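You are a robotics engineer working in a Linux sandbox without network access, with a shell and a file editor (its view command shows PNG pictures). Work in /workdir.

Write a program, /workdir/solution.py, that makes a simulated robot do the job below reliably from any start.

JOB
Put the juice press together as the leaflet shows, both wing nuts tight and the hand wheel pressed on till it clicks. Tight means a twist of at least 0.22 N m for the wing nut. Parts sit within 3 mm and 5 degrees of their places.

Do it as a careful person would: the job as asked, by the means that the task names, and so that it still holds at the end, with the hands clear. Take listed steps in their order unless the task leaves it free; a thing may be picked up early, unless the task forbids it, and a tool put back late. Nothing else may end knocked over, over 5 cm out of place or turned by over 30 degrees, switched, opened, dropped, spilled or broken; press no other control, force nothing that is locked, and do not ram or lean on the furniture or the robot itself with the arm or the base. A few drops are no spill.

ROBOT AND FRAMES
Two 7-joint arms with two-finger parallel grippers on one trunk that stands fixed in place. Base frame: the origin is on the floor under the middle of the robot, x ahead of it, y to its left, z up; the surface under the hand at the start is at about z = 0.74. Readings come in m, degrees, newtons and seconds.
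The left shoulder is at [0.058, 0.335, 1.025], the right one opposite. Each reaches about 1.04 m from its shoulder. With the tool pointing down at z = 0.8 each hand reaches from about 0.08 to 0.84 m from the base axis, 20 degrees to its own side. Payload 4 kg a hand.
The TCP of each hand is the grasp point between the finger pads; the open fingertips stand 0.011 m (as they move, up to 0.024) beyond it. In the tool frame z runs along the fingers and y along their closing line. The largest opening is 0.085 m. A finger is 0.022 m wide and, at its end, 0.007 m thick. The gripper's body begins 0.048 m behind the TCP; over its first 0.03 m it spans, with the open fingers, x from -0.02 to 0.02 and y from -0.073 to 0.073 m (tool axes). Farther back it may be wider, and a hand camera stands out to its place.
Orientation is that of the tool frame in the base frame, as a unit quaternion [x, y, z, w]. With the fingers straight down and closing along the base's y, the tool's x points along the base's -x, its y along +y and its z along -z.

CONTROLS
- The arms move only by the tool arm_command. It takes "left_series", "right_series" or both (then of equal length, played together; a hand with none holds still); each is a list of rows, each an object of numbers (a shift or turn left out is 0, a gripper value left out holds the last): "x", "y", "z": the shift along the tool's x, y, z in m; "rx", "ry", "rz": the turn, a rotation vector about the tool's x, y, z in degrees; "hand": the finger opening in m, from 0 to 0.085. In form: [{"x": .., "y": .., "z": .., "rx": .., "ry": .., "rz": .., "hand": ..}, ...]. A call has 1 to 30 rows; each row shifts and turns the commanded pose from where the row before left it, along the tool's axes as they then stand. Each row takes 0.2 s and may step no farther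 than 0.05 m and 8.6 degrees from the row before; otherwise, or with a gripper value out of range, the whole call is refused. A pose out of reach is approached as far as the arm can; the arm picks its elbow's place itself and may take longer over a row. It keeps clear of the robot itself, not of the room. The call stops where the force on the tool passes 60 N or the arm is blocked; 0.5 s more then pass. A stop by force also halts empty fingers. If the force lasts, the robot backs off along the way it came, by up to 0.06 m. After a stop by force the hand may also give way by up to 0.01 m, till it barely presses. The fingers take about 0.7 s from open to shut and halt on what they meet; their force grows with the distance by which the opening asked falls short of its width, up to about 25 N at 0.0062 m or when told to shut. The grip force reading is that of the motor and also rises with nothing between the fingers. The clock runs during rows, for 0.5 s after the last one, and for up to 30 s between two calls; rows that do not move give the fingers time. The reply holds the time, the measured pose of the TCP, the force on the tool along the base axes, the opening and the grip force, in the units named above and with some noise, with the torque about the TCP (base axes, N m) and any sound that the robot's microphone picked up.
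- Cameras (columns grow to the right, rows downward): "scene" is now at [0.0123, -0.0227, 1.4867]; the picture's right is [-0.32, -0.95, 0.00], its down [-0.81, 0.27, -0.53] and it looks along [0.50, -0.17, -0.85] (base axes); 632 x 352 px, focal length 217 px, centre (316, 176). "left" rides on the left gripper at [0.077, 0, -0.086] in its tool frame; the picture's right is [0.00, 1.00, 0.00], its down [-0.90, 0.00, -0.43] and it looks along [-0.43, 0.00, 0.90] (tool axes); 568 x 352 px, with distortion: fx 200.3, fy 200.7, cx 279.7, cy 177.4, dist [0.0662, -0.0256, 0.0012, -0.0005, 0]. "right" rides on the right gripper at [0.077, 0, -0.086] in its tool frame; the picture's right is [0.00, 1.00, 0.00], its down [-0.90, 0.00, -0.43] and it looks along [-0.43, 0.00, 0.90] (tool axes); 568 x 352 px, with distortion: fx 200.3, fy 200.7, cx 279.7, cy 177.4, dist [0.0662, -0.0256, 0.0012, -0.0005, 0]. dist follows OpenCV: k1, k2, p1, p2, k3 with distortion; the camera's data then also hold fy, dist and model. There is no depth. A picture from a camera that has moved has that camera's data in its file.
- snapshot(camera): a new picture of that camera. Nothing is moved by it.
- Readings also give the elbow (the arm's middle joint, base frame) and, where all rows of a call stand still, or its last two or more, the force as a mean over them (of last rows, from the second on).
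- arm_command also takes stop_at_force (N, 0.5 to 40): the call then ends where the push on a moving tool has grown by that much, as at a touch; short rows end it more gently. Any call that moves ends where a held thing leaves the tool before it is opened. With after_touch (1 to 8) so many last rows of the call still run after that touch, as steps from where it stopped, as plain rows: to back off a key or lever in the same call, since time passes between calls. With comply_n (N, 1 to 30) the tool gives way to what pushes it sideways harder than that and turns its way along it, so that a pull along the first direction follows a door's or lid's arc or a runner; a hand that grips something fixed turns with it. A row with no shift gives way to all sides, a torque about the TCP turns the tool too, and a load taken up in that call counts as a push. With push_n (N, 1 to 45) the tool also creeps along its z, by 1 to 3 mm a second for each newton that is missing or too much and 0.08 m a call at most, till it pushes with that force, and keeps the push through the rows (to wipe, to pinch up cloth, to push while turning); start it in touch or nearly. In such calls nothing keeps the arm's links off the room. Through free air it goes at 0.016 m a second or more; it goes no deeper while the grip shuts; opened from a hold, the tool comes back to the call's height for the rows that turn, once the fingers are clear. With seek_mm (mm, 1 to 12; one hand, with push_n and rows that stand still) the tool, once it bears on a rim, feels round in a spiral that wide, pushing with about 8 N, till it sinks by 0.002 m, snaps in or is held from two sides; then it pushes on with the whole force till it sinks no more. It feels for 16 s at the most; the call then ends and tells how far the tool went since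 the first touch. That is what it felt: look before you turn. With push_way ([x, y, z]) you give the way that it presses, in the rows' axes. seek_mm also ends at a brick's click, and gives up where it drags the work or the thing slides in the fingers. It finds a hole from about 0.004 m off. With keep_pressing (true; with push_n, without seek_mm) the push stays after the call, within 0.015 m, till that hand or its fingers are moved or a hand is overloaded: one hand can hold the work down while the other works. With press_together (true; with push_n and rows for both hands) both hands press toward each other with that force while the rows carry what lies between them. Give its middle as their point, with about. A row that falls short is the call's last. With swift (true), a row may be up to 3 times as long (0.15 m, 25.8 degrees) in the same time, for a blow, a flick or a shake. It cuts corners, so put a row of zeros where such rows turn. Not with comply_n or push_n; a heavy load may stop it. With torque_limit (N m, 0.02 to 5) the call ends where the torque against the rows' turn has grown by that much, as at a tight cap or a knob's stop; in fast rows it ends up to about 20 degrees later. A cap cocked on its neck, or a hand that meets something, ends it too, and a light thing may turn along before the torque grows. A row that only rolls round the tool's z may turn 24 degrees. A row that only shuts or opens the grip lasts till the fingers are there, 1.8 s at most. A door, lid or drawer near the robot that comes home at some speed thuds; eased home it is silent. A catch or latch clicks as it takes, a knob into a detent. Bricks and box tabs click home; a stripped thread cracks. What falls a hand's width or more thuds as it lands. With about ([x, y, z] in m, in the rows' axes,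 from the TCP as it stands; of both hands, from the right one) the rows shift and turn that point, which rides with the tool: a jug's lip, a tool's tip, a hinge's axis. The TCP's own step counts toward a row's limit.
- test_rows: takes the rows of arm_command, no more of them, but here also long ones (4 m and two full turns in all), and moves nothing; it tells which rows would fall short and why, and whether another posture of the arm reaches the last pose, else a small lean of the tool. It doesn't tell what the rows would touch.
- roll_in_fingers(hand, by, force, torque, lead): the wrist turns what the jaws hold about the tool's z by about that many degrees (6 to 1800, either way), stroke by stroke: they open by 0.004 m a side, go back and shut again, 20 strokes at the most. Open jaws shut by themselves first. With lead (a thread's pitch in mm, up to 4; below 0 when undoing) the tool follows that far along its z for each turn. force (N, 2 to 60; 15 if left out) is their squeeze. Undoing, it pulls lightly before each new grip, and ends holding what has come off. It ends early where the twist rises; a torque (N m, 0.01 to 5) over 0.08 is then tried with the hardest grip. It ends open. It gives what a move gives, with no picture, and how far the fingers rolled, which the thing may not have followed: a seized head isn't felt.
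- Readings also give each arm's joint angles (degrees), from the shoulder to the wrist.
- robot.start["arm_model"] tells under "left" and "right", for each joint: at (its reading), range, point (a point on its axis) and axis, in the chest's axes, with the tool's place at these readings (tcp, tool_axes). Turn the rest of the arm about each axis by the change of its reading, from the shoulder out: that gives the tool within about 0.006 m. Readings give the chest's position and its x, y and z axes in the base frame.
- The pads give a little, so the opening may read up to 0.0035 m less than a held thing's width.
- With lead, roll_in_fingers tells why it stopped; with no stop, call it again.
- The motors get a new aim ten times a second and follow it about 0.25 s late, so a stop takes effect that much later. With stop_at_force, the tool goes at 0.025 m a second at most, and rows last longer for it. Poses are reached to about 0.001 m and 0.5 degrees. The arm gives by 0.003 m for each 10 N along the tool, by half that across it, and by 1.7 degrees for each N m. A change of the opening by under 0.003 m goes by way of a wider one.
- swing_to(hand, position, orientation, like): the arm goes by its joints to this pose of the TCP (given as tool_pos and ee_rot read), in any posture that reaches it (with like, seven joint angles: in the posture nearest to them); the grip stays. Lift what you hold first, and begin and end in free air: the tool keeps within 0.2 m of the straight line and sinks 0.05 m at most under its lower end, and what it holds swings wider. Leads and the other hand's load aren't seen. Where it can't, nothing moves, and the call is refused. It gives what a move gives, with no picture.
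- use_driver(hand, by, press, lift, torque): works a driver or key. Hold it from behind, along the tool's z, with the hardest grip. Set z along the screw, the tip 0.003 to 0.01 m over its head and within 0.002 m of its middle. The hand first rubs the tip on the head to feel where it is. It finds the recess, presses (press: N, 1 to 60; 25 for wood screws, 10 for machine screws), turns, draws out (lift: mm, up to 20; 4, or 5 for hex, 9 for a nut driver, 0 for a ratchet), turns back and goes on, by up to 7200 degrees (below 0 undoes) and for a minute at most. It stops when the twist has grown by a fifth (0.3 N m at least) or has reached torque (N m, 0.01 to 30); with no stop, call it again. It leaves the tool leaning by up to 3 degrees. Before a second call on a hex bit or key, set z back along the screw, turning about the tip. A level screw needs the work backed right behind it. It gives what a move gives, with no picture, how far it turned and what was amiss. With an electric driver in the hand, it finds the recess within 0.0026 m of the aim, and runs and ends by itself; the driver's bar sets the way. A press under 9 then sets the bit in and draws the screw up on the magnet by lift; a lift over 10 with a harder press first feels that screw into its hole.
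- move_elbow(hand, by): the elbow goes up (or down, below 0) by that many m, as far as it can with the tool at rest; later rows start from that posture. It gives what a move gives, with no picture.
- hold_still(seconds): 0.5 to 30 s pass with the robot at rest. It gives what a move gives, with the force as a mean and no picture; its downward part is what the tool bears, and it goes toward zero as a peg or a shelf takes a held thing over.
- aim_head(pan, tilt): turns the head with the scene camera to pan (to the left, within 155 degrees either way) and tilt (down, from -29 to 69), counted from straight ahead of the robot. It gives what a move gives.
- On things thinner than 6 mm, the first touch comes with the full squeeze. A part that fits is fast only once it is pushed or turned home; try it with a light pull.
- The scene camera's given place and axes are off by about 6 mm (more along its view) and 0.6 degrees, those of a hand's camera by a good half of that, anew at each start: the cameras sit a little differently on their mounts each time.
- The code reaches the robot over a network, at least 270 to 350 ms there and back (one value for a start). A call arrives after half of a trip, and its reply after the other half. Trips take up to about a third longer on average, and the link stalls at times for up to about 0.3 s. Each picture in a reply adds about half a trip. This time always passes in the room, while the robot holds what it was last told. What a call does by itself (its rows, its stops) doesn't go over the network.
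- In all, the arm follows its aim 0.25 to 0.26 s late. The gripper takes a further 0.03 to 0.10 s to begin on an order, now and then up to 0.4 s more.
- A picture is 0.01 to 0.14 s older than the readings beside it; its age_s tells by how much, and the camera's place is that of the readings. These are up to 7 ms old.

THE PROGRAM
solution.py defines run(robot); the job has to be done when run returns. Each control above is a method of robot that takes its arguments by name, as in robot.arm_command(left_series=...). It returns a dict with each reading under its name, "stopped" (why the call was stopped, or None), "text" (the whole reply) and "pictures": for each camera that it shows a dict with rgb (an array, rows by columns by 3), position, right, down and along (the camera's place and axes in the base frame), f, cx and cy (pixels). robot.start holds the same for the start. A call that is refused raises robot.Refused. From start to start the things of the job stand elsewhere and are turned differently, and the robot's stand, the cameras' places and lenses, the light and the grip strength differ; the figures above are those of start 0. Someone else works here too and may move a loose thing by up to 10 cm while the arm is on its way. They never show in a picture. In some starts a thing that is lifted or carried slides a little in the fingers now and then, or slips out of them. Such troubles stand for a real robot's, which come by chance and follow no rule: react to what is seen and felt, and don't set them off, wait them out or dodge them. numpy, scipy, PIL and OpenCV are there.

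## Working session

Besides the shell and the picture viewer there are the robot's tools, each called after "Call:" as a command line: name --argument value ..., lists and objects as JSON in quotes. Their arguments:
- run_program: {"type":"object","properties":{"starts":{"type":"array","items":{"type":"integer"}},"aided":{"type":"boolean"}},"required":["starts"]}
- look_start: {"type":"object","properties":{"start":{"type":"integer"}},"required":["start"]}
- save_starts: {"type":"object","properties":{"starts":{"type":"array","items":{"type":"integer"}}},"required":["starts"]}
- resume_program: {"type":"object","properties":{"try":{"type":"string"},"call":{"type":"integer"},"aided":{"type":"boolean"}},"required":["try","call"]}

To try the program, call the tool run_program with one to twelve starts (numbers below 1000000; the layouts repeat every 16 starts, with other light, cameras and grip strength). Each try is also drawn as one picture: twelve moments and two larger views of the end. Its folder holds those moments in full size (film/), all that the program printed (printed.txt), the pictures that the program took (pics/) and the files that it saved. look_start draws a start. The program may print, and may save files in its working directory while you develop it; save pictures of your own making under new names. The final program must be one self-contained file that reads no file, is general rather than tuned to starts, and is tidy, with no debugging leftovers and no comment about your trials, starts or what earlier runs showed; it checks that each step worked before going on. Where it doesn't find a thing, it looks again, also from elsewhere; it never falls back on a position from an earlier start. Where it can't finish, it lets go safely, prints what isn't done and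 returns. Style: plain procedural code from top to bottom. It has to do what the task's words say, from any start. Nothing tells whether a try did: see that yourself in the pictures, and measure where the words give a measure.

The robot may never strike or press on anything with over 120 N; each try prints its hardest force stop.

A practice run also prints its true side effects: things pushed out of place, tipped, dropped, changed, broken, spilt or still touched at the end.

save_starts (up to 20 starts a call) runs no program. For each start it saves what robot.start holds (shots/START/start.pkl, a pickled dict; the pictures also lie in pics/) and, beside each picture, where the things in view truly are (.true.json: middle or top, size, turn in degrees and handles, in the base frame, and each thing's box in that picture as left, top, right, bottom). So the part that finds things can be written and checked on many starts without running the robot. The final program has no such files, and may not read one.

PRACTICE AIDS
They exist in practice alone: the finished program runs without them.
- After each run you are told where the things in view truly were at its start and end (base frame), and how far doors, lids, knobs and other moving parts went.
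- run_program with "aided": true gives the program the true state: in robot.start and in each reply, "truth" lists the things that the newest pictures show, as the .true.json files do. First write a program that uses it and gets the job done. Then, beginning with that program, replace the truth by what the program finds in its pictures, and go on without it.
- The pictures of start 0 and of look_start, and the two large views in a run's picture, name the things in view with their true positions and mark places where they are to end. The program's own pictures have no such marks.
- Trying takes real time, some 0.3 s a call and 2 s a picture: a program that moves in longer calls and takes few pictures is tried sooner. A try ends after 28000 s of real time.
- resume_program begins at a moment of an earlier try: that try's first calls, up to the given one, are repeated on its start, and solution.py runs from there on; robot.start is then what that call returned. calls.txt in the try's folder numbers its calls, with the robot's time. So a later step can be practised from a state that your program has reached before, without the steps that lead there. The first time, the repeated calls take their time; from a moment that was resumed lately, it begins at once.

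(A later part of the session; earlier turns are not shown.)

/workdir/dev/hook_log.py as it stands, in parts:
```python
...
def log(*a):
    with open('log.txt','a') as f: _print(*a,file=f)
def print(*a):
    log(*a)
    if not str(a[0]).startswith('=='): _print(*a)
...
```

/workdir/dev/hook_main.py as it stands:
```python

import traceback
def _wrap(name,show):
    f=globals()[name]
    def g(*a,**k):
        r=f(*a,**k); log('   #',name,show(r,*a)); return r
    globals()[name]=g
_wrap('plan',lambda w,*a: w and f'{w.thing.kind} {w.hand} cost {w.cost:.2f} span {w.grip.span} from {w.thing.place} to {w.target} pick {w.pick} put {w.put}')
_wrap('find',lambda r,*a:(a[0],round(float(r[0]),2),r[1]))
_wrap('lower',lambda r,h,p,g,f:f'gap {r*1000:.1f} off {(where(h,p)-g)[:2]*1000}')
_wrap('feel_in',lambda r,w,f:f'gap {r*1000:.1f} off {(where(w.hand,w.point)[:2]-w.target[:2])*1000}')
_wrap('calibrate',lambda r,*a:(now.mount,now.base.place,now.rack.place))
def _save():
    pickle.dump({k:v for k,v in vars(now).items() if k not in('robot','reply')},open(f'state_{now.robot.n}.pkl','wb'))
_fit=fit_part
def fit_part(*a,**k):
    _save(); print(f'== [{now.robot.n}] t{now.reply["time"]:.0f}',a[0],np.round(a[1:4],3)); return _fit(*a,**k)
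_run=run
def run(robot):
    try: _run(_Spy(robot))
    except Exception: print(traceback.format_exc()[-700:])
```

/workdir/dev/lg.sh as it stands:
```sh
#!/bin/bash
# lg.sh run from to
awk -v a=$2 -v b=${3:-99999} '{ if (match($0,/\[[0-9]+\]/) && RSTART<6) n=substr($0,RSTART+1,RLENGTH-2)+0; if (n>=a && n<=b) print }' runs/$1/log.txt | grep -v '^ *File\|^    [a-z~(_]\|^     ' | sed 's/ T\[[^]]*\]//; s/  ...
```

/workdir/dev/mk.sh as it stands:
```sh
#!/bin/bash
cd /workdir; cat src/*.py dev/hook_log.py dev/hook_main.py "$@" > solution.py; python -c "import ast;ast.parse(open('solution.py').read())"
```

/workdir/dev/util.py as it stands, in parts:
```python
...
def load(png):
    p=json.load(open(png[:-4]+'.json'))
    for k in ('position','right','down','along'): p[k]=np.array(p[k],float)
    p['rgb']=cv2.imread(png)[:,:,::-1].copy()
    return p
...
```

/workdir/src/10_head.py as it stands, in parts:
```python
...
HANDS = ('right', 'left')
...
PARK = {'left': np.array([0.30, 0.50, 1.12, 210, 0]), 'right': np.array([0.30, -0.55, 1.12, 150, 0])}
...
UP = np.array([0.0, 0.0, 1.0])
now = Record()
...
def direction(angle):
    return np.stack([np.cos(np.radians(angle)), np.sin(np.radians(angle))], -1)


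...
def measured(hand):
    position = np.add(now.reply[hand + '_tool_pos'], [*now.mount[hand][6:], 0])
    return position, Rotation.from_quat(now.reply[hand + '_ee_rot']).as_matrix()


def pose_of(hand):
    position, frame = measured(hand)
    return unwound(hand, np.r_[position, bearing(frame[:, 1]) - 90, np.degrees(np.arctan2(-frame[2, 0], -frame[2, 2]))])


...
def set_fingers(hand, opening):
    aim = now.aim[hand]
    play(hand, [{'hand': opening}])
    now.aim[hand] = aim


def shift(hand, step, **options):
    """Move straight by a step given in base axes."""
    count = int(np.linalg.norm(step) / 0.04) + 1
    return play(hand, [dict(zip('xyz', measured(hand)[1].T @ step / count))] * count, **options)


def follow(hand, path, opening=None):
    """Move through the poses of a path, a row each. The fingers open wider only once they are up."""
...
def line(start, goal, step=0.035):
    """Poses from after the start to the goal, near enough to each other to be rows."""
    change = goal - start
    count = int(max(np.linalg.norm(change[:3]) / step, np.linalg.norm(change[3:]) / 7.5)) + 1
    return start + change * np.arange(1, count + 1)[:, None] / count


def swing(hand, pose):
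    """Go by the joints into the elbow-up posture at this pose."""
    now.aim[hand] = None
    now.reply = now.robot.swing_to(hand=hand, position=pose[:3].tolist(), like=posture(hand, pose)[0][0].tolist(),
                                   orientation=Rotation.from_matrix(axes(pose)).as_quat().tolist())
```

```bash
cd /workdir && grep -v '^  \[' runs/012_start0/log.txt | cut -c1-200 | sed 's/  */ /g'
```

```text
zero [ 500. -250. 1060.] err [-0.2 0. 0.1] [-0.02 0.11 0.28] [10.1, 19.1, -0.1, 80.5, 0.1, 80.4, 10.1] 
time: 16.8
left_tool_pos: [0.3, 0.5001, 1.12]
left_ee_rot: [0.966, 0.257, 0.0, 0.0]
left_wrist_force: [0.0, 0.4, -0.3]
left_mean force: [0.19, -0.24, -0.07]
left_wrist_torque: [0.02, -0.02, -0.04]
left_gripper_width: 0.0854
left_finger_force: 0.1
left_joint angles: [-33.6, -2.8, 1.9, 95.6, 0.0, 87.1, 5.7]
left_elbow: [0.0403, 0.3242, 1.4442]
right_tool_pos: [0.4998, -0.25, 1.0601]
right_ee_rot: [0.984, 0.176, -0.001, 0.0]
right_wrist_force: [0.3, 0.6, 0.0]
right_mean force: [0.11, 0.04, 0.26]
right_wrist_torque: [-0.01, 0.0, 0.01]
right_gripper_width: 0.0851
right_finger_force: 0.0
right_joint angles: [10.1, 19.1, -0.1, 80.5, 0.1, 80.4, 10.1]
right_elbow: [0.1957, -0.3125, 1.4221]
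right joints allow a turn about the tool's z of: [200.0, -220.0]
chest position: [0.0001, -0.0002, 1.0246]
chest axes: [[1.0, 0.0, 0.0], [0.0, 1.0, 0.0], [0.0, 0.0, 1.0]]
head pan, tilt: [-18.4, 58.1]
zero [ 500. -250. 1060.] err [-0.2 0. 0. ] [-0.02 0.11 0.28] [10.1, 19.1, -0.1, 80.5, 0.1, 80.4, 10.1] 
zero [ 500. -250. 1060.] err [-0.2 0. 0. ] [-0.02 0.11 0.28] [10.1, 19.1, -0.1, 80.5, 0.1, 80.4, 10.1] 
zero [ 500. -250. 1060.] err [-0.2 0. 0. ] [-0.02 0.11 0.28] [10.1, 19.1, -0.1, 80.5, 0.1, 80.4, 10.1] 
x+ [ 500.5 -250. 1060. ] err [-0.7 0. 0. ] [-0.02 0.11 0.28] [10.1, 19.1, -0.1, 80.5, 0.1, 80.4, 10.1] 
x+ [ 501. -250. 1060.] err [ 0.8 -0.6 0.1] [-0.02 0.11 0.28] [10.0, 19.4, 0.0, 80.2, 0.0, 80.6, 10.2] 
x+ [ 501.5 -250. 1060. ] err [ 0.2 -0.5 0.2] [-0.02 0.11 0.28] [10.0, 19.4, -0.1, 80.2, 0.0, 80.6, 10.2] 
x+ [ 502. -250. 1060.] err [ 0.4 -0.3 -0.1] [-0.02 0.11 0.28] [10.0, 19.5, -0.1, 80.1, 0.0, 80.6, 10.2] 
x+ [ 502.5 -250. 1060. ] err [-0.2 -0.4 -0.1] [-0.02 0.11 0.28] [10.0, 19.5, -0.1, 80.1, 0.0, 80.5, 10.2] 
x+ [ 503. -250. 1060.] err [ 0.6 -0.7 -0.3] [-0.02 0.11 0.28] [10.0, 19.6, 0.0, 79.9, 0.0, 80.6, 10.3] 
x+ [ 503.5 -250. 1060. ] err [ 0. -0.6 -0.3] [-0.02 0.11 0.28] [10.0, 19.6, 0.0, 79.9, 0.0, 80.6, 10.3] 
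x+ [ 504. -250. 1060.] err [ 0.8 0.2 -0.3] [-0.02 0.11 0.28] [10.0, 19.8, 0.0, 79.6, 0.0, 80.7, 10.2] 
x- [ 503.5 -250. 1060. ] err [ 0.5 0.2 -0.1] [-0.02 0.11 0.28] [10.1, 19.6, -0.1, 79.8, 0.0, 80.6, 10.2] 
x- [ 503. -250. 1060.] err [ 0.4 0.3 -0.4] [-0.02 0.11 0.28] [10.1, 19.6, -0.1, 79.9, 0.1, 80.6, 10.1] 
x- [ 502.5 -250. 1060. ] err [-0.4 0.6 -0.2] [-0.02 0.11 0.28] [10.1, 19.5, -0.1, 80.1, 0.1, 80.5, 10.1] 
x- [ 502. -250. 1060.] err [ 0. -0.3 -0.1] [-0.02 0.11 0.28] [10.0, 19.4, -0.1, 80.2, 0.0, 80.5, 10.2] 
x- [ 501.5 -250. 1060. ] err [-0.3 -0.2 -0.1] [-0.02 0.11 0.28] [10.1, 19.3, -0.1, 80.3, 0.1, 80.5, 10.1] 
x- [ 501. -250. 1060.] err [ 0.7 -0.4 -0.4] [-0.02 0.11 0.28] [10.0, 19.4, -0.1, 80.3, 0.1, 80.5, 10.2] 
x- [ 500.5 -250. 1060. ] err [-0.2 -0.9 -0.2] [-0.02 0.11 0.28] [10.0, 19.1, -0.1, 80.6, 0.1, 80.4, 10.2] 
x- [ 500. -250. 1060.] err [ 0.4 -0.9 -0.4] [-0.02 0.11 0.28] [10.0, 19.2, -0.1, 80.6, 0.1, 80.4, 10.2] 
y+ [ 500. -249.5 1060. ] err [-0.1 0. -0.1] [-0.02 0.11 0.28] [10.1, 19.1, -0.1, 80.6, 0.1, 80.3, 10.0] 
y+ [ 500. -249. 1060.] err [-0.1 -0.6 -0.2] [-0.02 0.11 0.28] [10.1, 19.1, -0.1, 80.6, 0.1, 80.4, 10.0] 
y+ [ 500. -248.5 1060. ] err [ 0.1 -0.1 0.8] [-0.02 0.11 0.28] [10.2, 19.2, -0.1, 80.4, 0.1, 80.6, 9.9] 
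y+ [ 500. -248. 1060.] err [0.3 0.4 0.5] [-0.02 0.11 0.28] [10.3, 19.2, -0.2, 80.3, 0.1, 80.6, 9.8] 
y+ [ 500. -247.5 1060. ] err [-0.4 0.3 0.6] [-0.02 0.11 0.28] [10.4, 19.1, -0.2, 80.5, 0.1, 80.5, 9.7] 
y+ [ 500. -247. 1060.] err [-0.3 0.7 0.4] [-0.02 0.11 0.28] [10.5, 19.2, -0.2, 80.4, 0.1, 80.5, 9.6] 
y+ [ 500. -246.5 1060. ] err [-0.3 0. 0.4] [-0.02 0.11 0.28] [10.5, 19.2, -0.2, 80.4, 0.1, 80.5, 9.6] 
y+ [ 500. -246. 1060.] err [-0.1 0.7 -0.6] [-0.02 0.11 0.28] [10.6, 19.3, -0.2, 80.4, 0.1, 80.4, 9.5] 
y- [ 500. -246.5 1060. ] err [ 0. 1.1 -0.5] [-0.02 0.11 0.28] [10.5, 19.3, -0.2, 80.4, 0.1, 80.4, 9.5] 
y- [ 500. -247. 1060.] err [-0.3 0.4 0.7] [-0.02 0.11 0.28] [10.4, 19.2, -0.2, 80.4, 0.1, 80.5, 9.6] 
y- [ 500. -247.5 1060. ] err [-0.2 0.1 0.3] [-0.02 0.11 0.28] [10.3, 19.1, -0.2, 80.5, 0.1, 80.5, 9.7] 
y- [ 500. -248. 1060.] err [-0.3 0.7 0.5] [-0.02 0.11 0.28] [10.3, 19.1, -0.2, 80.5, 0.1, 80.5, 9.7] 
y- [ 500. -248.5 1060. ] err [ 0.2 -0.5 0.5] [-0.02 0.11 0.28] [10.2, 19.2, -0.2, 80.4, 0.1, 80.5, 9.9] 
y- [ 500. -249. 1060.] err [0.2 0.1 0.5] [-0.02 0.11 0.28] [10.2, 19.2, -0.2, 80.4, 0.1, 80.5, 9.9] 
y- [ 500. -249.5 1060. ] err [-0.1 -0.4 0.4] [-0.02 0.11 0.28] [10.1, 19.1, -0.1, 80.5, 0.1, 80.5, 10.0] 
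y- [ 500. -250. 1060.] err [-0.1 0.2 0.4] [-0.02 0.11 0.28] [10.1, 19.1, -0.1, 80.5, 0.1, 80.5, 10.0] 
z- [ 500. -250. 1057.] err [-0.4 0.2 0.1] [-0.02 0.11 0.28] [10.1, 19.2, -0.1, 81.0, 0.1, 79.9, 10.0] 
z- [ 500. -250. 1054.] err [-0.4 0.4 -0.1] [-0.02 0.11 0.28] [10.1, 19.3, -0.2, 81.4, 0.1, 79.4, 10.0] 
z- [ 500. -250. 1051.] err [-0.2 0.3 0.6] [-0.02 0.11 0.28] [10.1, 19.4, -0.2, 81.8, 0.1, 79.0, 10.0] 
z- [ 500. -250. 1048.] err [-0.1 0.5 -0.4] [-0.04 0.23 0.28] [10.1, 19.5, -0.2, 82.3, 0.1, 78.4, 10.0] 
z- [ 500. -250. 1045.] err [0.1 0.3 0.3] [-0.02 0.11 0.28] [10.1, 19.5, -0.2, 82.7, 0.1, 77.9, 10.0] 
z- [ 500. -250. 1042.] err [-0.7 0.7 -0.4] [-0.02 0.11 0.28] [10.1, 19.6, -0.2, 83.4, 0.1, 77.2, 9.9] 
z- [ 500. -250. 1039.] err [-0.9 0.5 -0.4] [-0.02 0.11 0.28] [10.1, 19.6, -0.2, 83.8, 0.1, 76.7, 9.9] 
z- [ 500. -250. 1036.] err [-1. 0.7 -0.2] [-0.04 0.23 0.28] [10.1, 19.7, -0.2, 84.2, 0.1, 76.2, 9.9] 
up [ 500. -250. 1076.] err [-0.2 0.8 1.8] [0. 0. 0.28] [10.1, 18.7, -0.2, 77.9, 0.1, 83.4, 10.0] 
down [ 500. -250. 1036.] err [-1.4 1.1 1.1] [-0.04 0.23 0.28] [10.0, 19.7, -0.4, 84.0, 0.2, 76.5, 9.8] 
up [ 500. -250. 1076.] err [-0.7 -0.5 1.4] [0. 0. 0.28] [9.9, 18.6, -0.3, 78.1, 0.1, 83.3, 10.1] 
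down [ 500. -250. 1036.] err [-0.2 0.6 1.9] [-0.02 0.11 0.28] [9.9, 19.8, -0.5, 83.7, 0.2, 76.6, 9.9] 
up [ 500. -250. 1076.] err [-0.6 0.9 1.4] [0. 0. 0.28] [9.9, 18.7, -0.5, 78.0, 0.2, 83.3, 9.9] 
down [ 500. -250. 1036.] err [-0.9 1.1 -0. ] [-0.04 0.23 0.28] [9.9, 19.8, -0.7, 84.1, 0.3, 76.3, 9.8] 
up [ 500. -250. 1076.] err [-0.2 1.5 1.6] [0. 0. 0.28] [9.9, 18.7, -0.6, 77.9, 0.2, 83.4, 9.7] 
downslow [ 500. -250. 1036.] err [-0.5 1. -1.4] [-0.04 0.23 0.28] [9.7, 19.9, -0.8, 84.2, 0.3, 76.1, 9.7] 
up [ 500. -250. 1076.] err [-0.5 0.1 -0.8] [0. 0. 0.28] [9.6, 18.7, -0.7, 78.4, 0.3, 82.9, 9.9] 
downslow [ 500. -250. 1036.] err [-0.6 -0.5 -1.9] [-0.04 0.23 0.28] [9.5, 19.8, -0.9, 84.3, 0.3, 76.0, 9.9] 
up [ 500. -250. 1076.] err [-0.5 -0.7 -1.7] [0. 0. 0.28] [9.5, 18.7, -0.9, 78.5, 0.3, 82.8, 9.9] 
downslow [ 500. -250. 1036.] err [-0.1 -0.1 -1.1] [-0.04 0.23 0.28] [9.5, 19.9, -1.0, 84.1, 0.4, 76.2, 9.8] 
away [ 620. -250. 1076.] err [-0.1 -1.2 0.6] [0.07 0.25 0.28] [7.9, 37.0, 0.1, 48.4, -0.1, 94.8, 12.4] 
back [ 500. -250. 1056.] err [0.1 0.2 1.2] [-0.02 0.11 0.28] [9.3, 19.2, -1.2, 80.9, 0.4, 79.9, 9.7] 
 dn [ 500. -250. 1046.] err [ 0.5 -0.9 -0.2] [-0.04 0.23 0.28] [9.2, 19.6, -1.2, 82.5, 0.5, 78.1, 9.8] 
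 dn [ 500. -250. 1036.] err [-0.7 -1.3 -0.7] [-0.04 0.23 0.28] [9.1, 19.8, -1.3, 84.2, 0.5, 76.2, 9.9] 
away [ 500. -130. 1076.] err [ 0.6 0.7 -1.8] [-0.13 0.09 0.15] [21.9, 24.2, -4.0, 70.5, 1.8, 85.5, -5.6] 
back [ 500. -250. 1056.] err [-0.9 -2.7 -0.9] [-0.02 0.11 0.04] [8.7, 19.1, -1.7, 81.6, 0.6, 79.4, 9.8] 
 dn [ 500. -250. 1046.] err [-0.9 -1.5 -0.8] [-0.02 0.11 0.15] [8.8, 19.4, -1.7, 82.9, 0.6, 77.8, 9.6] 
 dn [ 500. -250. 1036.] err [-0.7 -1.4 -1. ] [-0.02 0.11 0.04] [8.8, 19.7, -1.7, 84.3, 0.7, 76.1, 9.6] 
away [ 380. -250. 1076.] err [ 0.5 0.1 -0.3] [-0.07 -0.25 0.17] [10.4, 2.9, -3.6, 98.1, 0.3, 78.8, 6.0] 
back [ 500. -250. 1056.] err [-2. 0.5 0.3] [-0.04 0.23 0.15] [8.8, 19.1, -2.0, 81.4, 0.7, 79.7, 9.3] 
 dn [ 500. -250. 1046.] err [-1.7 0.6 0.5] [-0.02 0.11 0.15] [8.8, 19.3, -2.1, 82.8, 0.7, 78.0, 9.2] 
 dn [ 500. -250. 1036.] err [-1.9 0.5 0.1] [-0.02 0.11 0.15] [8.8, 19.7, -2.1, 84.3, 0.8, 76.2, 9.2] 
away [ 500. -370. 1076.] err [-0.4 1.1 1.5] [-0.02 0.11 0.15] [-4.1, 17.9, 1.6, 79.1, -0.4, 83.1, 25.8] 
back [ 500. -250. 1056.] err [-1.1 0.2 -0.5] [0. 0. 0.15] [8.6, 19.1, -2.4, 81.4, 0.8, 79.5, 9.2] 
 dn [ 500. -250. 1046.] err [-1. 0.2 -0.9] [-0.02 0.11 0.15] [8.6, 19.5, -2.4, 82.8, 0.9, 77.8, 9.2] 
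 dn [ 500. -250. 1036.] err [-0.2 -0.2 -0.4] [-0.02 0.11 0.15] [8.5, 19.9, -2.4, 84.1, 0.9, 76.2, 9.2] 
away [ 620. -250. 1076.] err [-0.6 1. -2.2] [-0.04 0.23 0.17] [8.5, 36.9, 1.0, 49.0, -0.6, 94.2, 12.4] 
back [ 500. -250. 1056.] err [ 0.6 -0.1 -2.4] [-0.11 -0.02 0.04] [9.9, 19.3, -0.3, 81.5, 0.2, 79.2, 9.9] 
 dn [ 500. -250. 1046.] err [ 0.5 -0.1 -1.3] [-0.02 0.11 0.04] [9.9, 19.6, -0.3, 82.7, 0.2, 77.8, 9.9] 
 dn [ 500. -250. 1036.] err [-0.5 0.1 -1.5] [-0.02 0.11 0.04] [9.9, 19.8, -0.4, 84.3, 0.2, 76.0, 9.8] 
away [ 500. -130. 1076.] err [-1.2 2.3 0.2] [-0.13 0.09 0.15] [22.6, 24.0, -3.3, 70.4, 1.5, 85.8, -5.6] 
back [ 500. -250. 1056.] err [ 0.1 -0.3 -0.1] [0.09 0.13 0.15] [9.5, 19.2, -1.0, 81.1, 0.3, 79.7, 9.7] 
 dn [ 500. -250. 1046.] err [-0.4 0.2 -0.7] [-0.02 0.11 0.15] [9.5, 19.5, -1.0, 82.7, 0.4, 77.9, 9.6] 
 dn [ 500. -250. 1036.] err [-1.1 0.7 -0.7] [-0.02 0.11 0.17] [9.5, 19.8, -1.0, 84.3, 0.4, 76.1, 9.6] 
away [ 380. -250. 1076.] err [ 0.1 -0.3 -1.9] [-0.09 -0.13 0.15] [11.1, 3.0, -2.9, 98.3, 0.2, 78.7, 6.2] 
back [ 500. -250. 1056.] err [ 0.6 -0.3 -0.5] [-0.02 0.11 0.15] [9.2, 19.4, -1.3, 81.1, 0.5, 79.7, 9.6] 
 dn [ 500. -250. 1046.] err [ 0.1 -0.1 -0.7] [-0.02 0.11 0.15] [9.2, 19.6, -1.3, 82.7, 0.5, 77.9, 9.6] 
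 dn [ 500. -250. 1036.] err [ 0.4 -0.1 -0.6] [-0.02 0.11 0.15] [9.2, 19.9, -1.3, 84.0, 0.5, 76.2, 9.6] 
away [ 500. -370. 1076.] err [2. 1.7 2.9] [-0.02 0.11 0.15] [-3.6, 18.2, 2.2, 78.4, -0.6, 83.5, 25.9] 
back [ 500. -250. 1056.] err [ 2.2 0.1 -1.3] [0. 0. 0.15] [9.0, 19.5, -1.7, 80.9, 0.6, 79.6, 9.5] 
 dn [ 500. -250. 1046.] err [ 2.2 0.2 -0.5] [-0.02 0.11 0.15] [8.9, 19.9, -1.7, 82.2, 0.6, 78.1, 9.5] 
 dn [ 500. -250. 1036.] err [ 1.2 -0.4 -0.2] [-0.02 0.11 0.15] [8.9, 20.0, -1.7, 83.8, 0.6, 76.3, 9.5] 
roll [ 500. -250. 1036.] err [ 0.4 -1.3 -0. ] [-0.09 -0.07 -0.39] [56.9, 42.0, 90.0, 85.9, -42.1, 92.9, -70.0] 
roll [ 500. -250. 1036.] err [-0.2 -0.7 0.2] [-0.02 0.11 -0.08] [10.3, 19.7, 0.3, 84.1, 0.0, 76.3, 10.0] 
roll [ 500. -250. 1036.] err [0.4 0.3 1. ] [-0.18 -0.15 -0.3 ] [57.3, 42.1, 90.3, 85.8, -42.1, 93.0, -70.1] 
roll [ 500. -250. 1036.] err [ 0.1 -0.7 0.7] [ 0.02 -0.11 0.28] [10.1, 19.6, 0.1, 84.1, -0.1, 76.1, 10.3] 
roll [ 500. -250. 1036.] err [ 0.4 -0.2 0.7] [-0.26 -0.22 0.02] [57.2, 42.2, 90.3, 85.8, -42.1, 93.0, -69.8] 
roll [ 500. -250. 1036.] err [ 0.8 -0.1 -0.1] [-0.11 -0.02 0.04] [10.2, 19.8, 0.0, 84.0, 0.1, 76.2, 9.9] 
zero5 [ 500. -250. 1036.] err [ 0.8 -0.4 -0.2] [-0.11 -0.02 -0.19] [10.3, 19.8, 0.2, 84.0, 0.0, 76.2, 9.8] 
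zero5 [ 500. -250. 1036.] err [ 0.8 -0.4 -0.2] [-0.11 -0.02 -0.19] [10.3, 19.8, 0.2, 84.0, 0.0, 76.2, 9.8] 
zero5 [ 500. -250. 1036.] err [ 0.8 -0.4 -0.2] [-0.11 -0.02 -0.19] [10.3, 19.8, 0.2, 84.0, 0.0, 76.2, 9.8] 
zero5 [ 500. -250. 1036.] err [ 0.8 -0.4 -0.2] [-0.11 -0.02 -0.19] [10.3, 19.8, 0.2, 84.0, 0.0, 76.2, 9.8] 
```

```bash
cd /workdir && ls runs/00[4-8]_start1; for r in 007 008; do echo == $r; cat runs/${r}_start1/printed.txt | sed 's/ q\[[^]]*\]//; s/  */ /g; s/\["stopped.*//' | cut -c1-250 | tail -42; done
```

```text
runs/004_start1:
calls.txt
film
film.png
pics
printed.txt
solution.py

runs/005_start1:
calls.txt
film
film.png
pics
printed.txt
solution.py

runs/006_start1:
calls.txt
film
film.png
pics
printed.txt
solution.py

runs/007_start1:
calls.txt
film
film.png
pics
printed.txt
solution.py

runs/008_start1:
calls.txt
film
film.png
pics
printed.txt
solution.py
== 007
go t41.7 r p[ 420.6 -604.2 802.1] y130.71 l-0.14 side0.31 F[-0.7, 0.3, -0.4] T[0.05, -0.01, 0.02] w0.0342 g0.0 
settle t42.7 r p[ 418.3 -604.5 789.3] y130.71 l-0.14 side0.31 F[0.0, 0.7, 0.0] T[-0.01, 0.02, -0.01] w0.0342 g0.0 
shift t45.0 r p[ 418.5 -604.2 763.2] y130.71 l-0.14 side0.31 F[-1.1, -0.6, 2.4] T[0.03, -0.01, 0.02] w0.0342 g0.1 stopped in row 1 (right hand): TOUCH 
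shift t46.0 r p[ 419. -603.9 764.1] y130.71 l-0.14 side0.31 F[0.2, -0.2, -0.4] T[0.0, 0.02, 0.0] w0.0342 g0.1 
grip t47.5 r p[ 419. -604. 764.1] y130.71 l-0.14 side0.31 F[0.0, -0.5, -0.3] T[-0.02, 0.03, 0.0] w0.0188 g42.2 
go t54.8 r p[ 515.9 -238.7 1000.2] y312.61 l-0.10 side-0.05 F[0.2, 0.5, 0.2] T[0.0, 0.01, 0.0] w0.0184 g42.8 
go t56.0 r p[ 519.4 -222.2 975.6] y319.87 l-0.25 side0.03 F[-0.6, -0.3, -0.4] T[0.01, 0.01, 0.01] w0.0184 g42.9 
settle t57.0 r p[ 520.2 -221.1 967.6] y319.76 l-0.19 side0.18 F[-0.1, 0.0, -1.4] T[-0.02, 0.02, -0.05] w0.0184 g42.7 
shift t59.1 r p[ 520.3 -222.1 959.3] y319.76 l-0.15 side0.07 F[0.8, 0.3, 1.0] T[-0.08, 0.0, 0.02] w0.0184 g42.8 stopped in row 1 (right hand): TOUCH 
turn t62.0 r p[ 520. -222.2 959.1] y259.77 l-0.25 side0.06 F[-1.8, -2.0, 4.2] T[-0.03, -0.01, 0.02] w0.0184 g42.7 
turn t64.4 r p[ 519.8 -222.1 958.9] y199.81 l-0.15 side-0.21 F[-3.2, -0.7, 4.9] T[0.0, 0.05, 0.04] w0.0184 g43.3 
turn t66.8 r p[ 519.9 -221.7 958.5] y139.87 l0.08 side-0.22 F[-2.5, 0.6, 4.5] T[0.02, 0.01, 0.05] w0.0184 g42.6 
turn t69.1 r p[ 520. -221.7 958.3] y79.77 l0.26 side-0.22 F[-1.3, -0.3, 4.7] T[-0.01, 0.03, 0.07] w0.0184 g43.0 
shift t70.6 r p[ 520.1 -221.7 958.3] y79.86 l0.34 side-0.13 F[-1.9, 0.3, -1.9] T[0.02, -0.05, 0.01] w0.0184 g42.9 
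grip t72.0 r p[ 521.2 -222. 959.3] y79.86 l0.34 side-0.13 F[-0.3, 0.1, 1.2] T[0.0, 0.01, 0.02] w0.0504 g0.0 
shift t73.0 r p[ 521.3 -221.9 999.9] y79.86 l0.42 side-0.21 F[0.0, -0.3, 0.1] T[0.02, -0.02, -0.02] w0.0504 g0.2 
== 008
chest position: [-0.0, -0.0001, 1.0248]
chest axes: [[1.0, 0.0, 0.0], [0.0, 1.0, 0.0], [0.0, 0.0, 1.0]]
head pan, tilt: [-16.3, 56.4]
fingers rolled: 900.0
strokes: 6
roll t268.7 r p[ 520.1 -221.7 952.2] y80.67 l-0.01 side0.16 F[0.7, -0.4, -0.3] T[-0.02, 0.0, 0.01] w0.0282 g0.1 ['fingers rolled: 620.0', 'strokes: 6']
time: 268.7
left_tool_pos: [0.2999, 0.5002, 1.1001]
left_ee_rot: [0.966, 0.259, 0.0, 0.0]
left_wrist_force: [-0.3, -0.1, 0.4]
left_mean force: [-0.23, 0.21, 0.15]
left_wrist_torque: [0.0, -0.05, 0.01]
left_gripper_width: 0.0851
left_finger_force: 0.0
left_joint angles: [-32.2, -2.6, 3.3, 99.0, 0.1, 83.5, 5.5]
left_elbow: [0.0393, 0.3238, 1.446]
right_tool_pos: [0.5201, -0.2217, 0.9522]
right_ee_rot: [-0.647, 0.762, 0.001, -0.001]
right_wrist_force: [0.7, -0.4, -0.3]
right_mean force: [0.09, 0.01, 0.09]
right_wrist_torque: [-0.02, 0.0, 0.01]
right_gripper_width: 0.0282
right_finger_force: 0.1
right_joint angles: [35.6, 29.4, 34.8, 89.9, -17.9, 66.5, -96.3]
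right_elbow: [0.234, -0.212, 1.3902]
chest position: [-0.0, -0.0001, 1.0248]
chest axes: [[1.0, 0.0, 0.0], [0.0, 1.0, 0.0], [0.0, 0.0, 1.0]]
head pan, tilt: [-16.3, 56.4]
fingers rolled: 620.0
strokes: 6
go t270.4 r p[ 520.3 -221.1 1002.7] y80.67 l-0.01 side0.16 F[0.3, -0.3, 0.6] T[-0.02, -0.02, 0.0] w0.0605 g0.1 
go t275.7 r p[ 389.2 -497.8 809.7] y187.22 l0.36 side0.21 F[-0.1, -0.2, 1.1] T[0.0, -0.03, -0.01] w0.0656 g0.0 
settle t276.7 r p[ 391.2 -498.3 800.3] y187.22 l0.35 side0.09 F[0.8, 0.6, 0.0] T[-0.01, -0.01, -0.04] w0.0656 g0.1 
shift t279.1 r p[ 391.3 -498.5 768.6] y187.34 l0.46 side0.09 F[0.6, 0.2, 0.6] T[0.0, -0.02, -0.01] w0.0656 g0.0 
grip t281.1 r p[ 391.2 -498.5 769. ] y187.22 l0.36 side0.21 F[1.1, 0.5, -0.4] T[-0.01, 0.0, -0.02] w0.0516 g42.7 
go t286.3 r p[ 520. -109.8 1002.5] y187.57 l-0.24 side-0.21 F[-0.5, -0.3, -1.0] T[0.01, -0.01, 0.01] w0.0516 g42.7 
settle t287.3 r p[ 520.4 -109.3 992. ] y187.57 l-0.13 side-0.22 F[0.0, 0.3, -0.5] T[0.0, 0.0, -0.01] w0.0516 g42.4 
shift t289.8 r p[ 520.6 -110.6 974.4] y187.79 l-0.20 side0.47 F[1.8, 0.4, 1.2] T[-0.59, 0.0, 0.04] w0.0516 g42.8 stopped in row 1 (right hand): TOUCH ['heard: snap']
seek t299.7 r p[ 521. -108.5 973.4] y188.83 l-0.50 side-0.54 F[1.3, -1.6, -0.8] T[-0.04, -0.03, -0.02] w0.0516 g42.1 stopped in row 3 (right hand): it sank and bears again, or is held from two sides ['the right tool went since the first touch: [0.000
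shift t301.4 r p[ 520.6 -108.5 973.4] y188.83 l-0.50 side-0.54 F[-0.7, -0.7, -2.0] T[-0.03, -0.03, -0.02] w0.0516 g42.9 stopped in row 1 (right hand): TOUCH 
grip t302.6 r p[ 521.7 -109. 973.2] y188.83 l-0.50 side-0.54 F[0.1, -0.1, 0.2] T[-0.01, -0.01, 0.01] w0.0699 g0.1 
shift t303.8 r p[ 521.3 -108.7 1013.8] y188.84 l-0.62 side-0.53 F[-0.2, 0.0, -1.3] T[0.0, 0.01, 0.01] w0.0699 g0.3 
```

```bash
cd /workdir && dev/lg.sh 011_start2 64 80 260; ls runs/011_start2/film runs/011_start2/pics | tail -50 | tr '\n' ' '; python -c "
import cv2,glob
f=sorted(glob.glob('runs/011_start2/film/*'))[-1]; print(f); i=cv2.imread(f); print(i.shape)"
```

```text
 [64] t148.6 fit_part>let_go r 468.4 -161.1 834.8 y210.3 l0.1 s-0.0 F[0.2,0.1,-0.8] w42.6 
== [64] t149 strainer [-0.107 0. 0. ]
 # plan strainer right cost 1.37 span 0.014 from [ 0.5037 -0.0231 0. 0.74 ] to [ 0.3633 -0.16 0.0279 0.762 ] pick [ 0.5061 -0.0217 0.7878 210. 8. ] put [ 0.3661 -0.16 0.8098 180.0279 8. ]
 [65] t151.8 pick_up>go r 507.5 -21.3 902.8 y209.8 l8.0 s-0.1 F[-0.2,-0.3,0.0] w85.0 
 [66] pic right
 # find ('strainer', 0.77, array([ 0.5037, -0.0231, 0. , 0.74 ]))
 [67] t153.8 pick_up>set_finge r 507.4 -21.4 902.8 y209.9 l7.8 s0.0 F[-0.2,0.6,-0.1] w31.5 
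 [68] t155.2 fit_part>pick_up r 507.7 -21.2 820.3 y209.9 l8.0 s0.0 F[-1.7,-3.0,19.6] w31.5 
<run_path>.Trouble: the way to the strainer is blocked

006_right.json 006_right.png 009_right.json 009_right.png 011_right.json 011_right.png 014_right.json 014_right.png 018_left.json 018_left.png 020_left.json 020_left.png 023_left.json 023_left.png 025_left.json 025_left.png 028_left.json 028_left.png 030_left.json 030_left.png 033_left.json 033_left.png 035_left.json 035_left.png 038_left.json 038_left.png 040_left.json 040_left.png 043_left.json 043_left.png 045_left.json 045_left.png 051_right.json 051_right.png 053_right.json 053_right.png 056_right.json 056_right.png 058_right.json 058_right.png 061_right.json 061_right.png 063_right.json 063_right.png 066_right.json 066_right.png 069_right.json 069_right.png 085_right.json 085_right.png runs/011_start2/film/11_155s.png
(400, 640, 3)
```

```bash
cd /workdir && python -c "
import cv2,glob,numpy as np
i=cv2.imread('runs/011_start2/film.png'); print(i.shape)
a=i[622:980,:640]; b=cv2.resize(a[60:260,200:480],None,fx=3,fy=3,interpolation=cv2.INTER_CUBIC)
c=cv2.imread('runs/011_start2/film/00_0s.png'); c=cv2.resize(c[:200,:420],None,fx=3,fy=3,interpolation=cv2.INTER_CUBIC)
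cv2.imwrite('pics/a.png',np.vstack([cv2.copyMakeBorder(b,0,0,0,1260-840,0),c]))"
```

```text
(1000, 1280, 3)
```

View /workdir/pics/a.png

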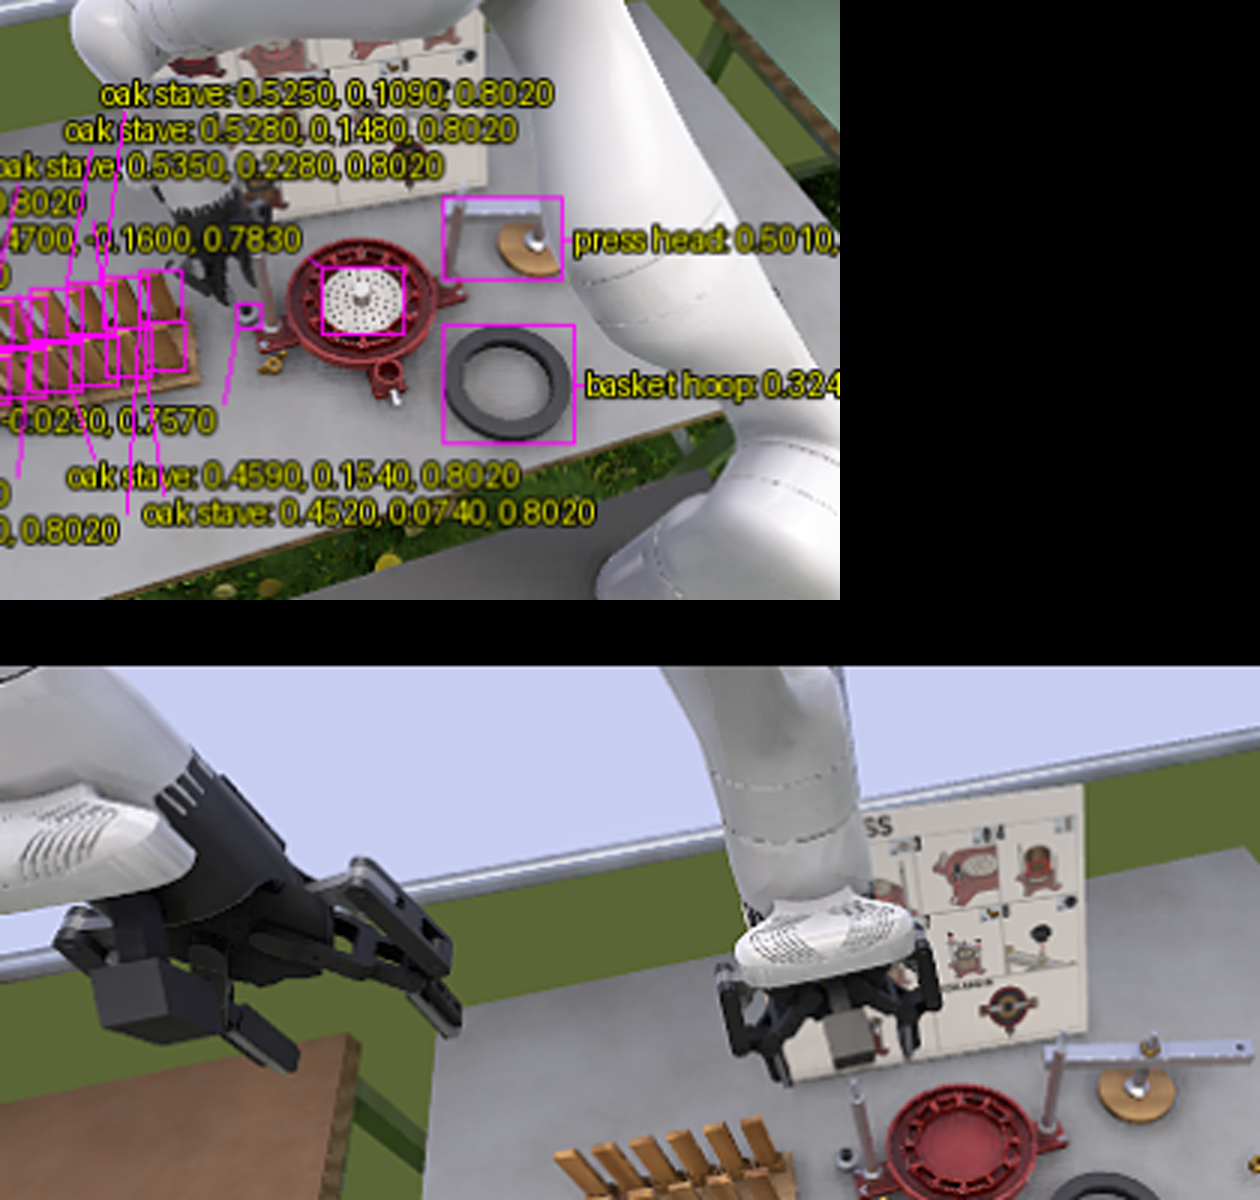

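```bash
cd /workdir && grep '\[68\]' runs/011_start2/log.txt; python - <<'EOF'
import pickle,sys
exec(open('/workdir/dev/lab.py').read())
d=pickle.load(open('runs/011_start2/state_64.pkl','rb'))
for t in d['things']: print(t.kind,t.place)
EOF
```

```text
  [68] t155.2 fit_part>pick_up r 507.7 -21.2 820.3 y209.9 l8.0 s0.0 F[-1.7,-3.0,19.6] T[-0.2,0.45,0.03] w31.5 q[33,50,-2,73,1,65,-5]   
base [ 0.47   -0.16    0.0279  0.74  ]
leaflet [  0.6406  -0.1874 356.       0.74  ]
rack [ 0.4951  0.171  85.4518  0.74  ]
stave [ 0.5221  0.0685 85.4518  0.752 ]
stave [ 0.5252  0.1084 85.4518  0.752 ]
stave [ 0.5284  0.1483 85.4518  0.752 ]
stave [ 0.5316  0.1881 85.4518  0.752 ]
stave [ 0.5347  0.228  85.4518  0.752 ]
stave [ 0.5379  0.2679 85.4518  0.752 ]
stave [ 0.4523  0.0741 85.4518  0.752 ]
stave [ 0.4555  0.1139 85.4518  0.752 ]
stave [ 0.4586  0.1538 85.4518  0.752 ]
stave [ 0.4618  0.1937 85.4518  0.752 ]
stave [ 0.465   0.2336 85.4518  0.752 ]
stave [ 0.4681  0.2734 85.4518  0.752 ]
hoop [ 0.3241 -0.2935  0.      0.74  ]
press head [ 0.5013 -0.4095 74.8507  0.74  ]
drain plate [ 0.47   -0.16    0.0279  0.768 ]
hand wheel [ 0.3347 -0.6298 38.9382  0.74  ]
wing nut [  0.427   -0.0369 115.5362   0.74  ]
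wing nut [  0.3528  -0.5081 133.4732   0.74  ]
strainer [ 0.5037 -0.0231  0.      0.74  ]
```

```bash
cd /workdir && cat > dev/e2.py <<'EOF'

def run(robot):
    now.robot, now.reply, now.things, now.out = robot, robot.start, [], None
    now.aim = {hand: None for hand in HANDS}
    now.mount = {hand: np.zeros(8) for hand in HANDS}
    h='right'
    swing('left',PARK['left'])
    swing(h,np.array([0.42,-0.12,1.06,200,0.]))
    set_fingers(h,0.032)
    post=np.array([0.470,-0.148]); b=-30
    for phi,rs in ((0,(.03,.04,.05,.06,.075,.09,.1,.11,.12)),(25,(.05,.06,.07,.08,.095)),(50,(.04,.05,.06,.07,.08)),(90,(.04,.05,.06,.07,.08)),(135,(.035,.045,.055,.065,.075)),(180,(.025,.035,.045,.055,.065,.075))):
        for r in rs:
            yaw=b+180+phi
            p=np.r_[post-r*direction(b),0.97,yaw,0]
            follow(h,line(pose_of(h),np.r_[pose_of(h)[:2],0.97,pose_of(h)[3],0]))
            follow(h,line(pose_of(h),p))
            st=shift(h,-0.2*UP,stop_at_force=3)
            P,R=measured(h)
            log('probe',phi,r,np.round((np.r_[post,0.935]-P)@R*1000,1),'HIT' if st else '')
    follow(h,line(pose_of(h),np.r_[pose_of(h)[:2],0.97,pose_of(h)[3],0]))
EOF
dev/mk.sh dev/e2.py
```

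```text
(no output)
```

Call:
run_program --starts '[0]' --aided true

```text
start 0: the program ran to its end; ended at 392 s after 109 calls; force stops 0; side effects: none; picture: runs/013_start0/film.png
truly, at the start (base frame, m): drain plate middle [0.311, 0.102, 0.755], turned 132.0 degrees; juice strainer middle [0.473, 0.278, 0.757], turned 44.0 degrees; oak stave middle [0.464, 0.09, 0.802], turned -62.0 degrees; oak stave middle [0.482, 0.055, 0.802], turned -62.0 degrees; oak stave middle [0.501, 0.019, 0.802], turned -62.0 degrees; oak stave middle [0.52, -0.016, 0.802], turned -62.0 degrees; oak stave middle [0.539, -0.051, 0.802], turned -62.0 degrees; oak stave middle [0.558, -0.087, 0.802], turned -62.0 degrees; oak stave middle [0.525, 0.123, 0.802], turned -62.0 degrees; oak stave middle [0.544, 0.088, 0.802], turned -62.0 degrees; oak stave middle [0.563, 0.052, 0.802], turned -62.0 degrees; oak stave middle [0.582, 0.017, 0.802], turned -62.0 degrees; oak stave middle [0.601, -0.018, 0.802], turned -62.0 degrees; oak stave middle [0.619, -0.054, 0.802], turned -62.0 degrees; basket hoop middle [0.311, -0.398, 0.749], turned 9.0 degrees; press head middle [0.536, -0.463, 0.798], turned 61.0 degrees
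truly, at the end (base frame, m): drain plate middle [0.311, 0.102, 0.755], turned 132.0 degrees; juice strainer middle [0.473, 0.278, 0.757], turned 44.0 degrees; oak stave middle [0.464, 0.09, 0.802], turned -62.0 degrees; oak stave middle [0.482, 0.055, 0.802], turned -62.0 degrees; oak stave middle [0.501, 0.019, 0.802], turned -62.0 degrees; oak stave middle [0.52, -0.016, 0.802], turned -62.0 degrees; oak stave middle [0.539, -0.051, 0.802], turned -62.0 degrees; oak stave middle [0.558, -0.087, 0.802], turned -62.0 degrees; oak stave middle [0.525, 0.123, 0.802], turned -62.0 degrees; oak stave middle [0.544, 0.088, 0.802], turned -62.0 degrees; oak stave middle [0.563, 0.052, 0.802], turned -62.0 degrees; oak stave middle [0.582, 0.017, 0.802], turned -62.0 degrees; oak stave middle [0.601, -0.018, 0.802], turned -62.0 degrees; oak stave middle [0.619, -0.054, 0.802], turned -62.0 degrees; basket hoop middle [0.311, -0.398, 0.749], turned 9.0 degrees; press head middle [0.536, -0.463, 0.798], turned 61.0 degrees
```

```bash
cd /workdir && grep '^probe' runs/013_start0/log.txt
```

```text
probe 0 0.03 [ 29.9   0.3 -99.8] HIT
probe 0 0.04 [  38.5    2.  -102.8] HIT
probe 0 0.05 [  50.    -1.4 -108.2] HIT
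probe 0 0.06 [  60.5    1.4 -103.5] HIT
probe 0 0.075 [ 75.8  -1.3 -85.6] HIT
probe 0 0.09 [ 91.1   1.6 -85.1] HIT
probe 0 0.1 [  99.     0.9 -101.7] HIT
probe 0 0.11 [ 112.9   -2.2 -162.7] 
probe 0 0.12 [ 120.1    0.7 -166.1] 
probe 25 0.05 [  43.8   23.4 -140.3] HIT
probe 25 0.06 [  52.8   21.2 -140. ] HIT
probe 25 0.07 [  64.8   30.3 -139.9] HIT
probe 25 0.08 [  69.6   33.7 -140.1] HIT
probe 25 0.095 [  85.8   39.8 -165.9] 
probe 50 0.04 [  26.1   32.3 -126. ] HIT
probe 50 0.05 [  30.9   33.4 -161.6] 
probe 50 0.06 [  40.3   48.1 -166.7] 
probe 50 0.07 [  45.5   51.8 -164.1] 
probe 50 0.08 [  51.2   63.9 -165. ] 
probe 90 0.04 [ -1.3  40.  -17.4] HIT
probe 90 0.05 [  1.7  49.  -22.4] HIT
probe 90 0.06 [  0.2  64.5 -57.1] HIT
probe 90 0.07 [  -1.3   72.7 -121.5] HIT
probe 90 0.08 [  -0.2   76.9 -167.8] 
probe 135 0.035 [ -30.6   28.  -129.2] HIT
probe 135 0.045 [ -28.1   30.9 -130.3] HIT
probe 135 0.055 [ -37.3   38.1 -168. ] 
probe 135 0.065 [ -44.6   45.3 -161.9] 
probe 135 0.075 [ -55.2   52.  -165.9] 
probe 180 0.025 [-25.   -0.2 -99. ] HIT
probe 180 0.035 [-37.5  -1.5 -82.2] HIT
probe 180 0.045 [-43.2   0.9 -82.4] HIT
probe 180 0.055 [-56.1  -2.6 -82.3] HIT
probe 180 0.065 [ -64.     1.2 -165. ] 
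probe 180 0.075 [ -75.    -3.1 -165.3] 
```

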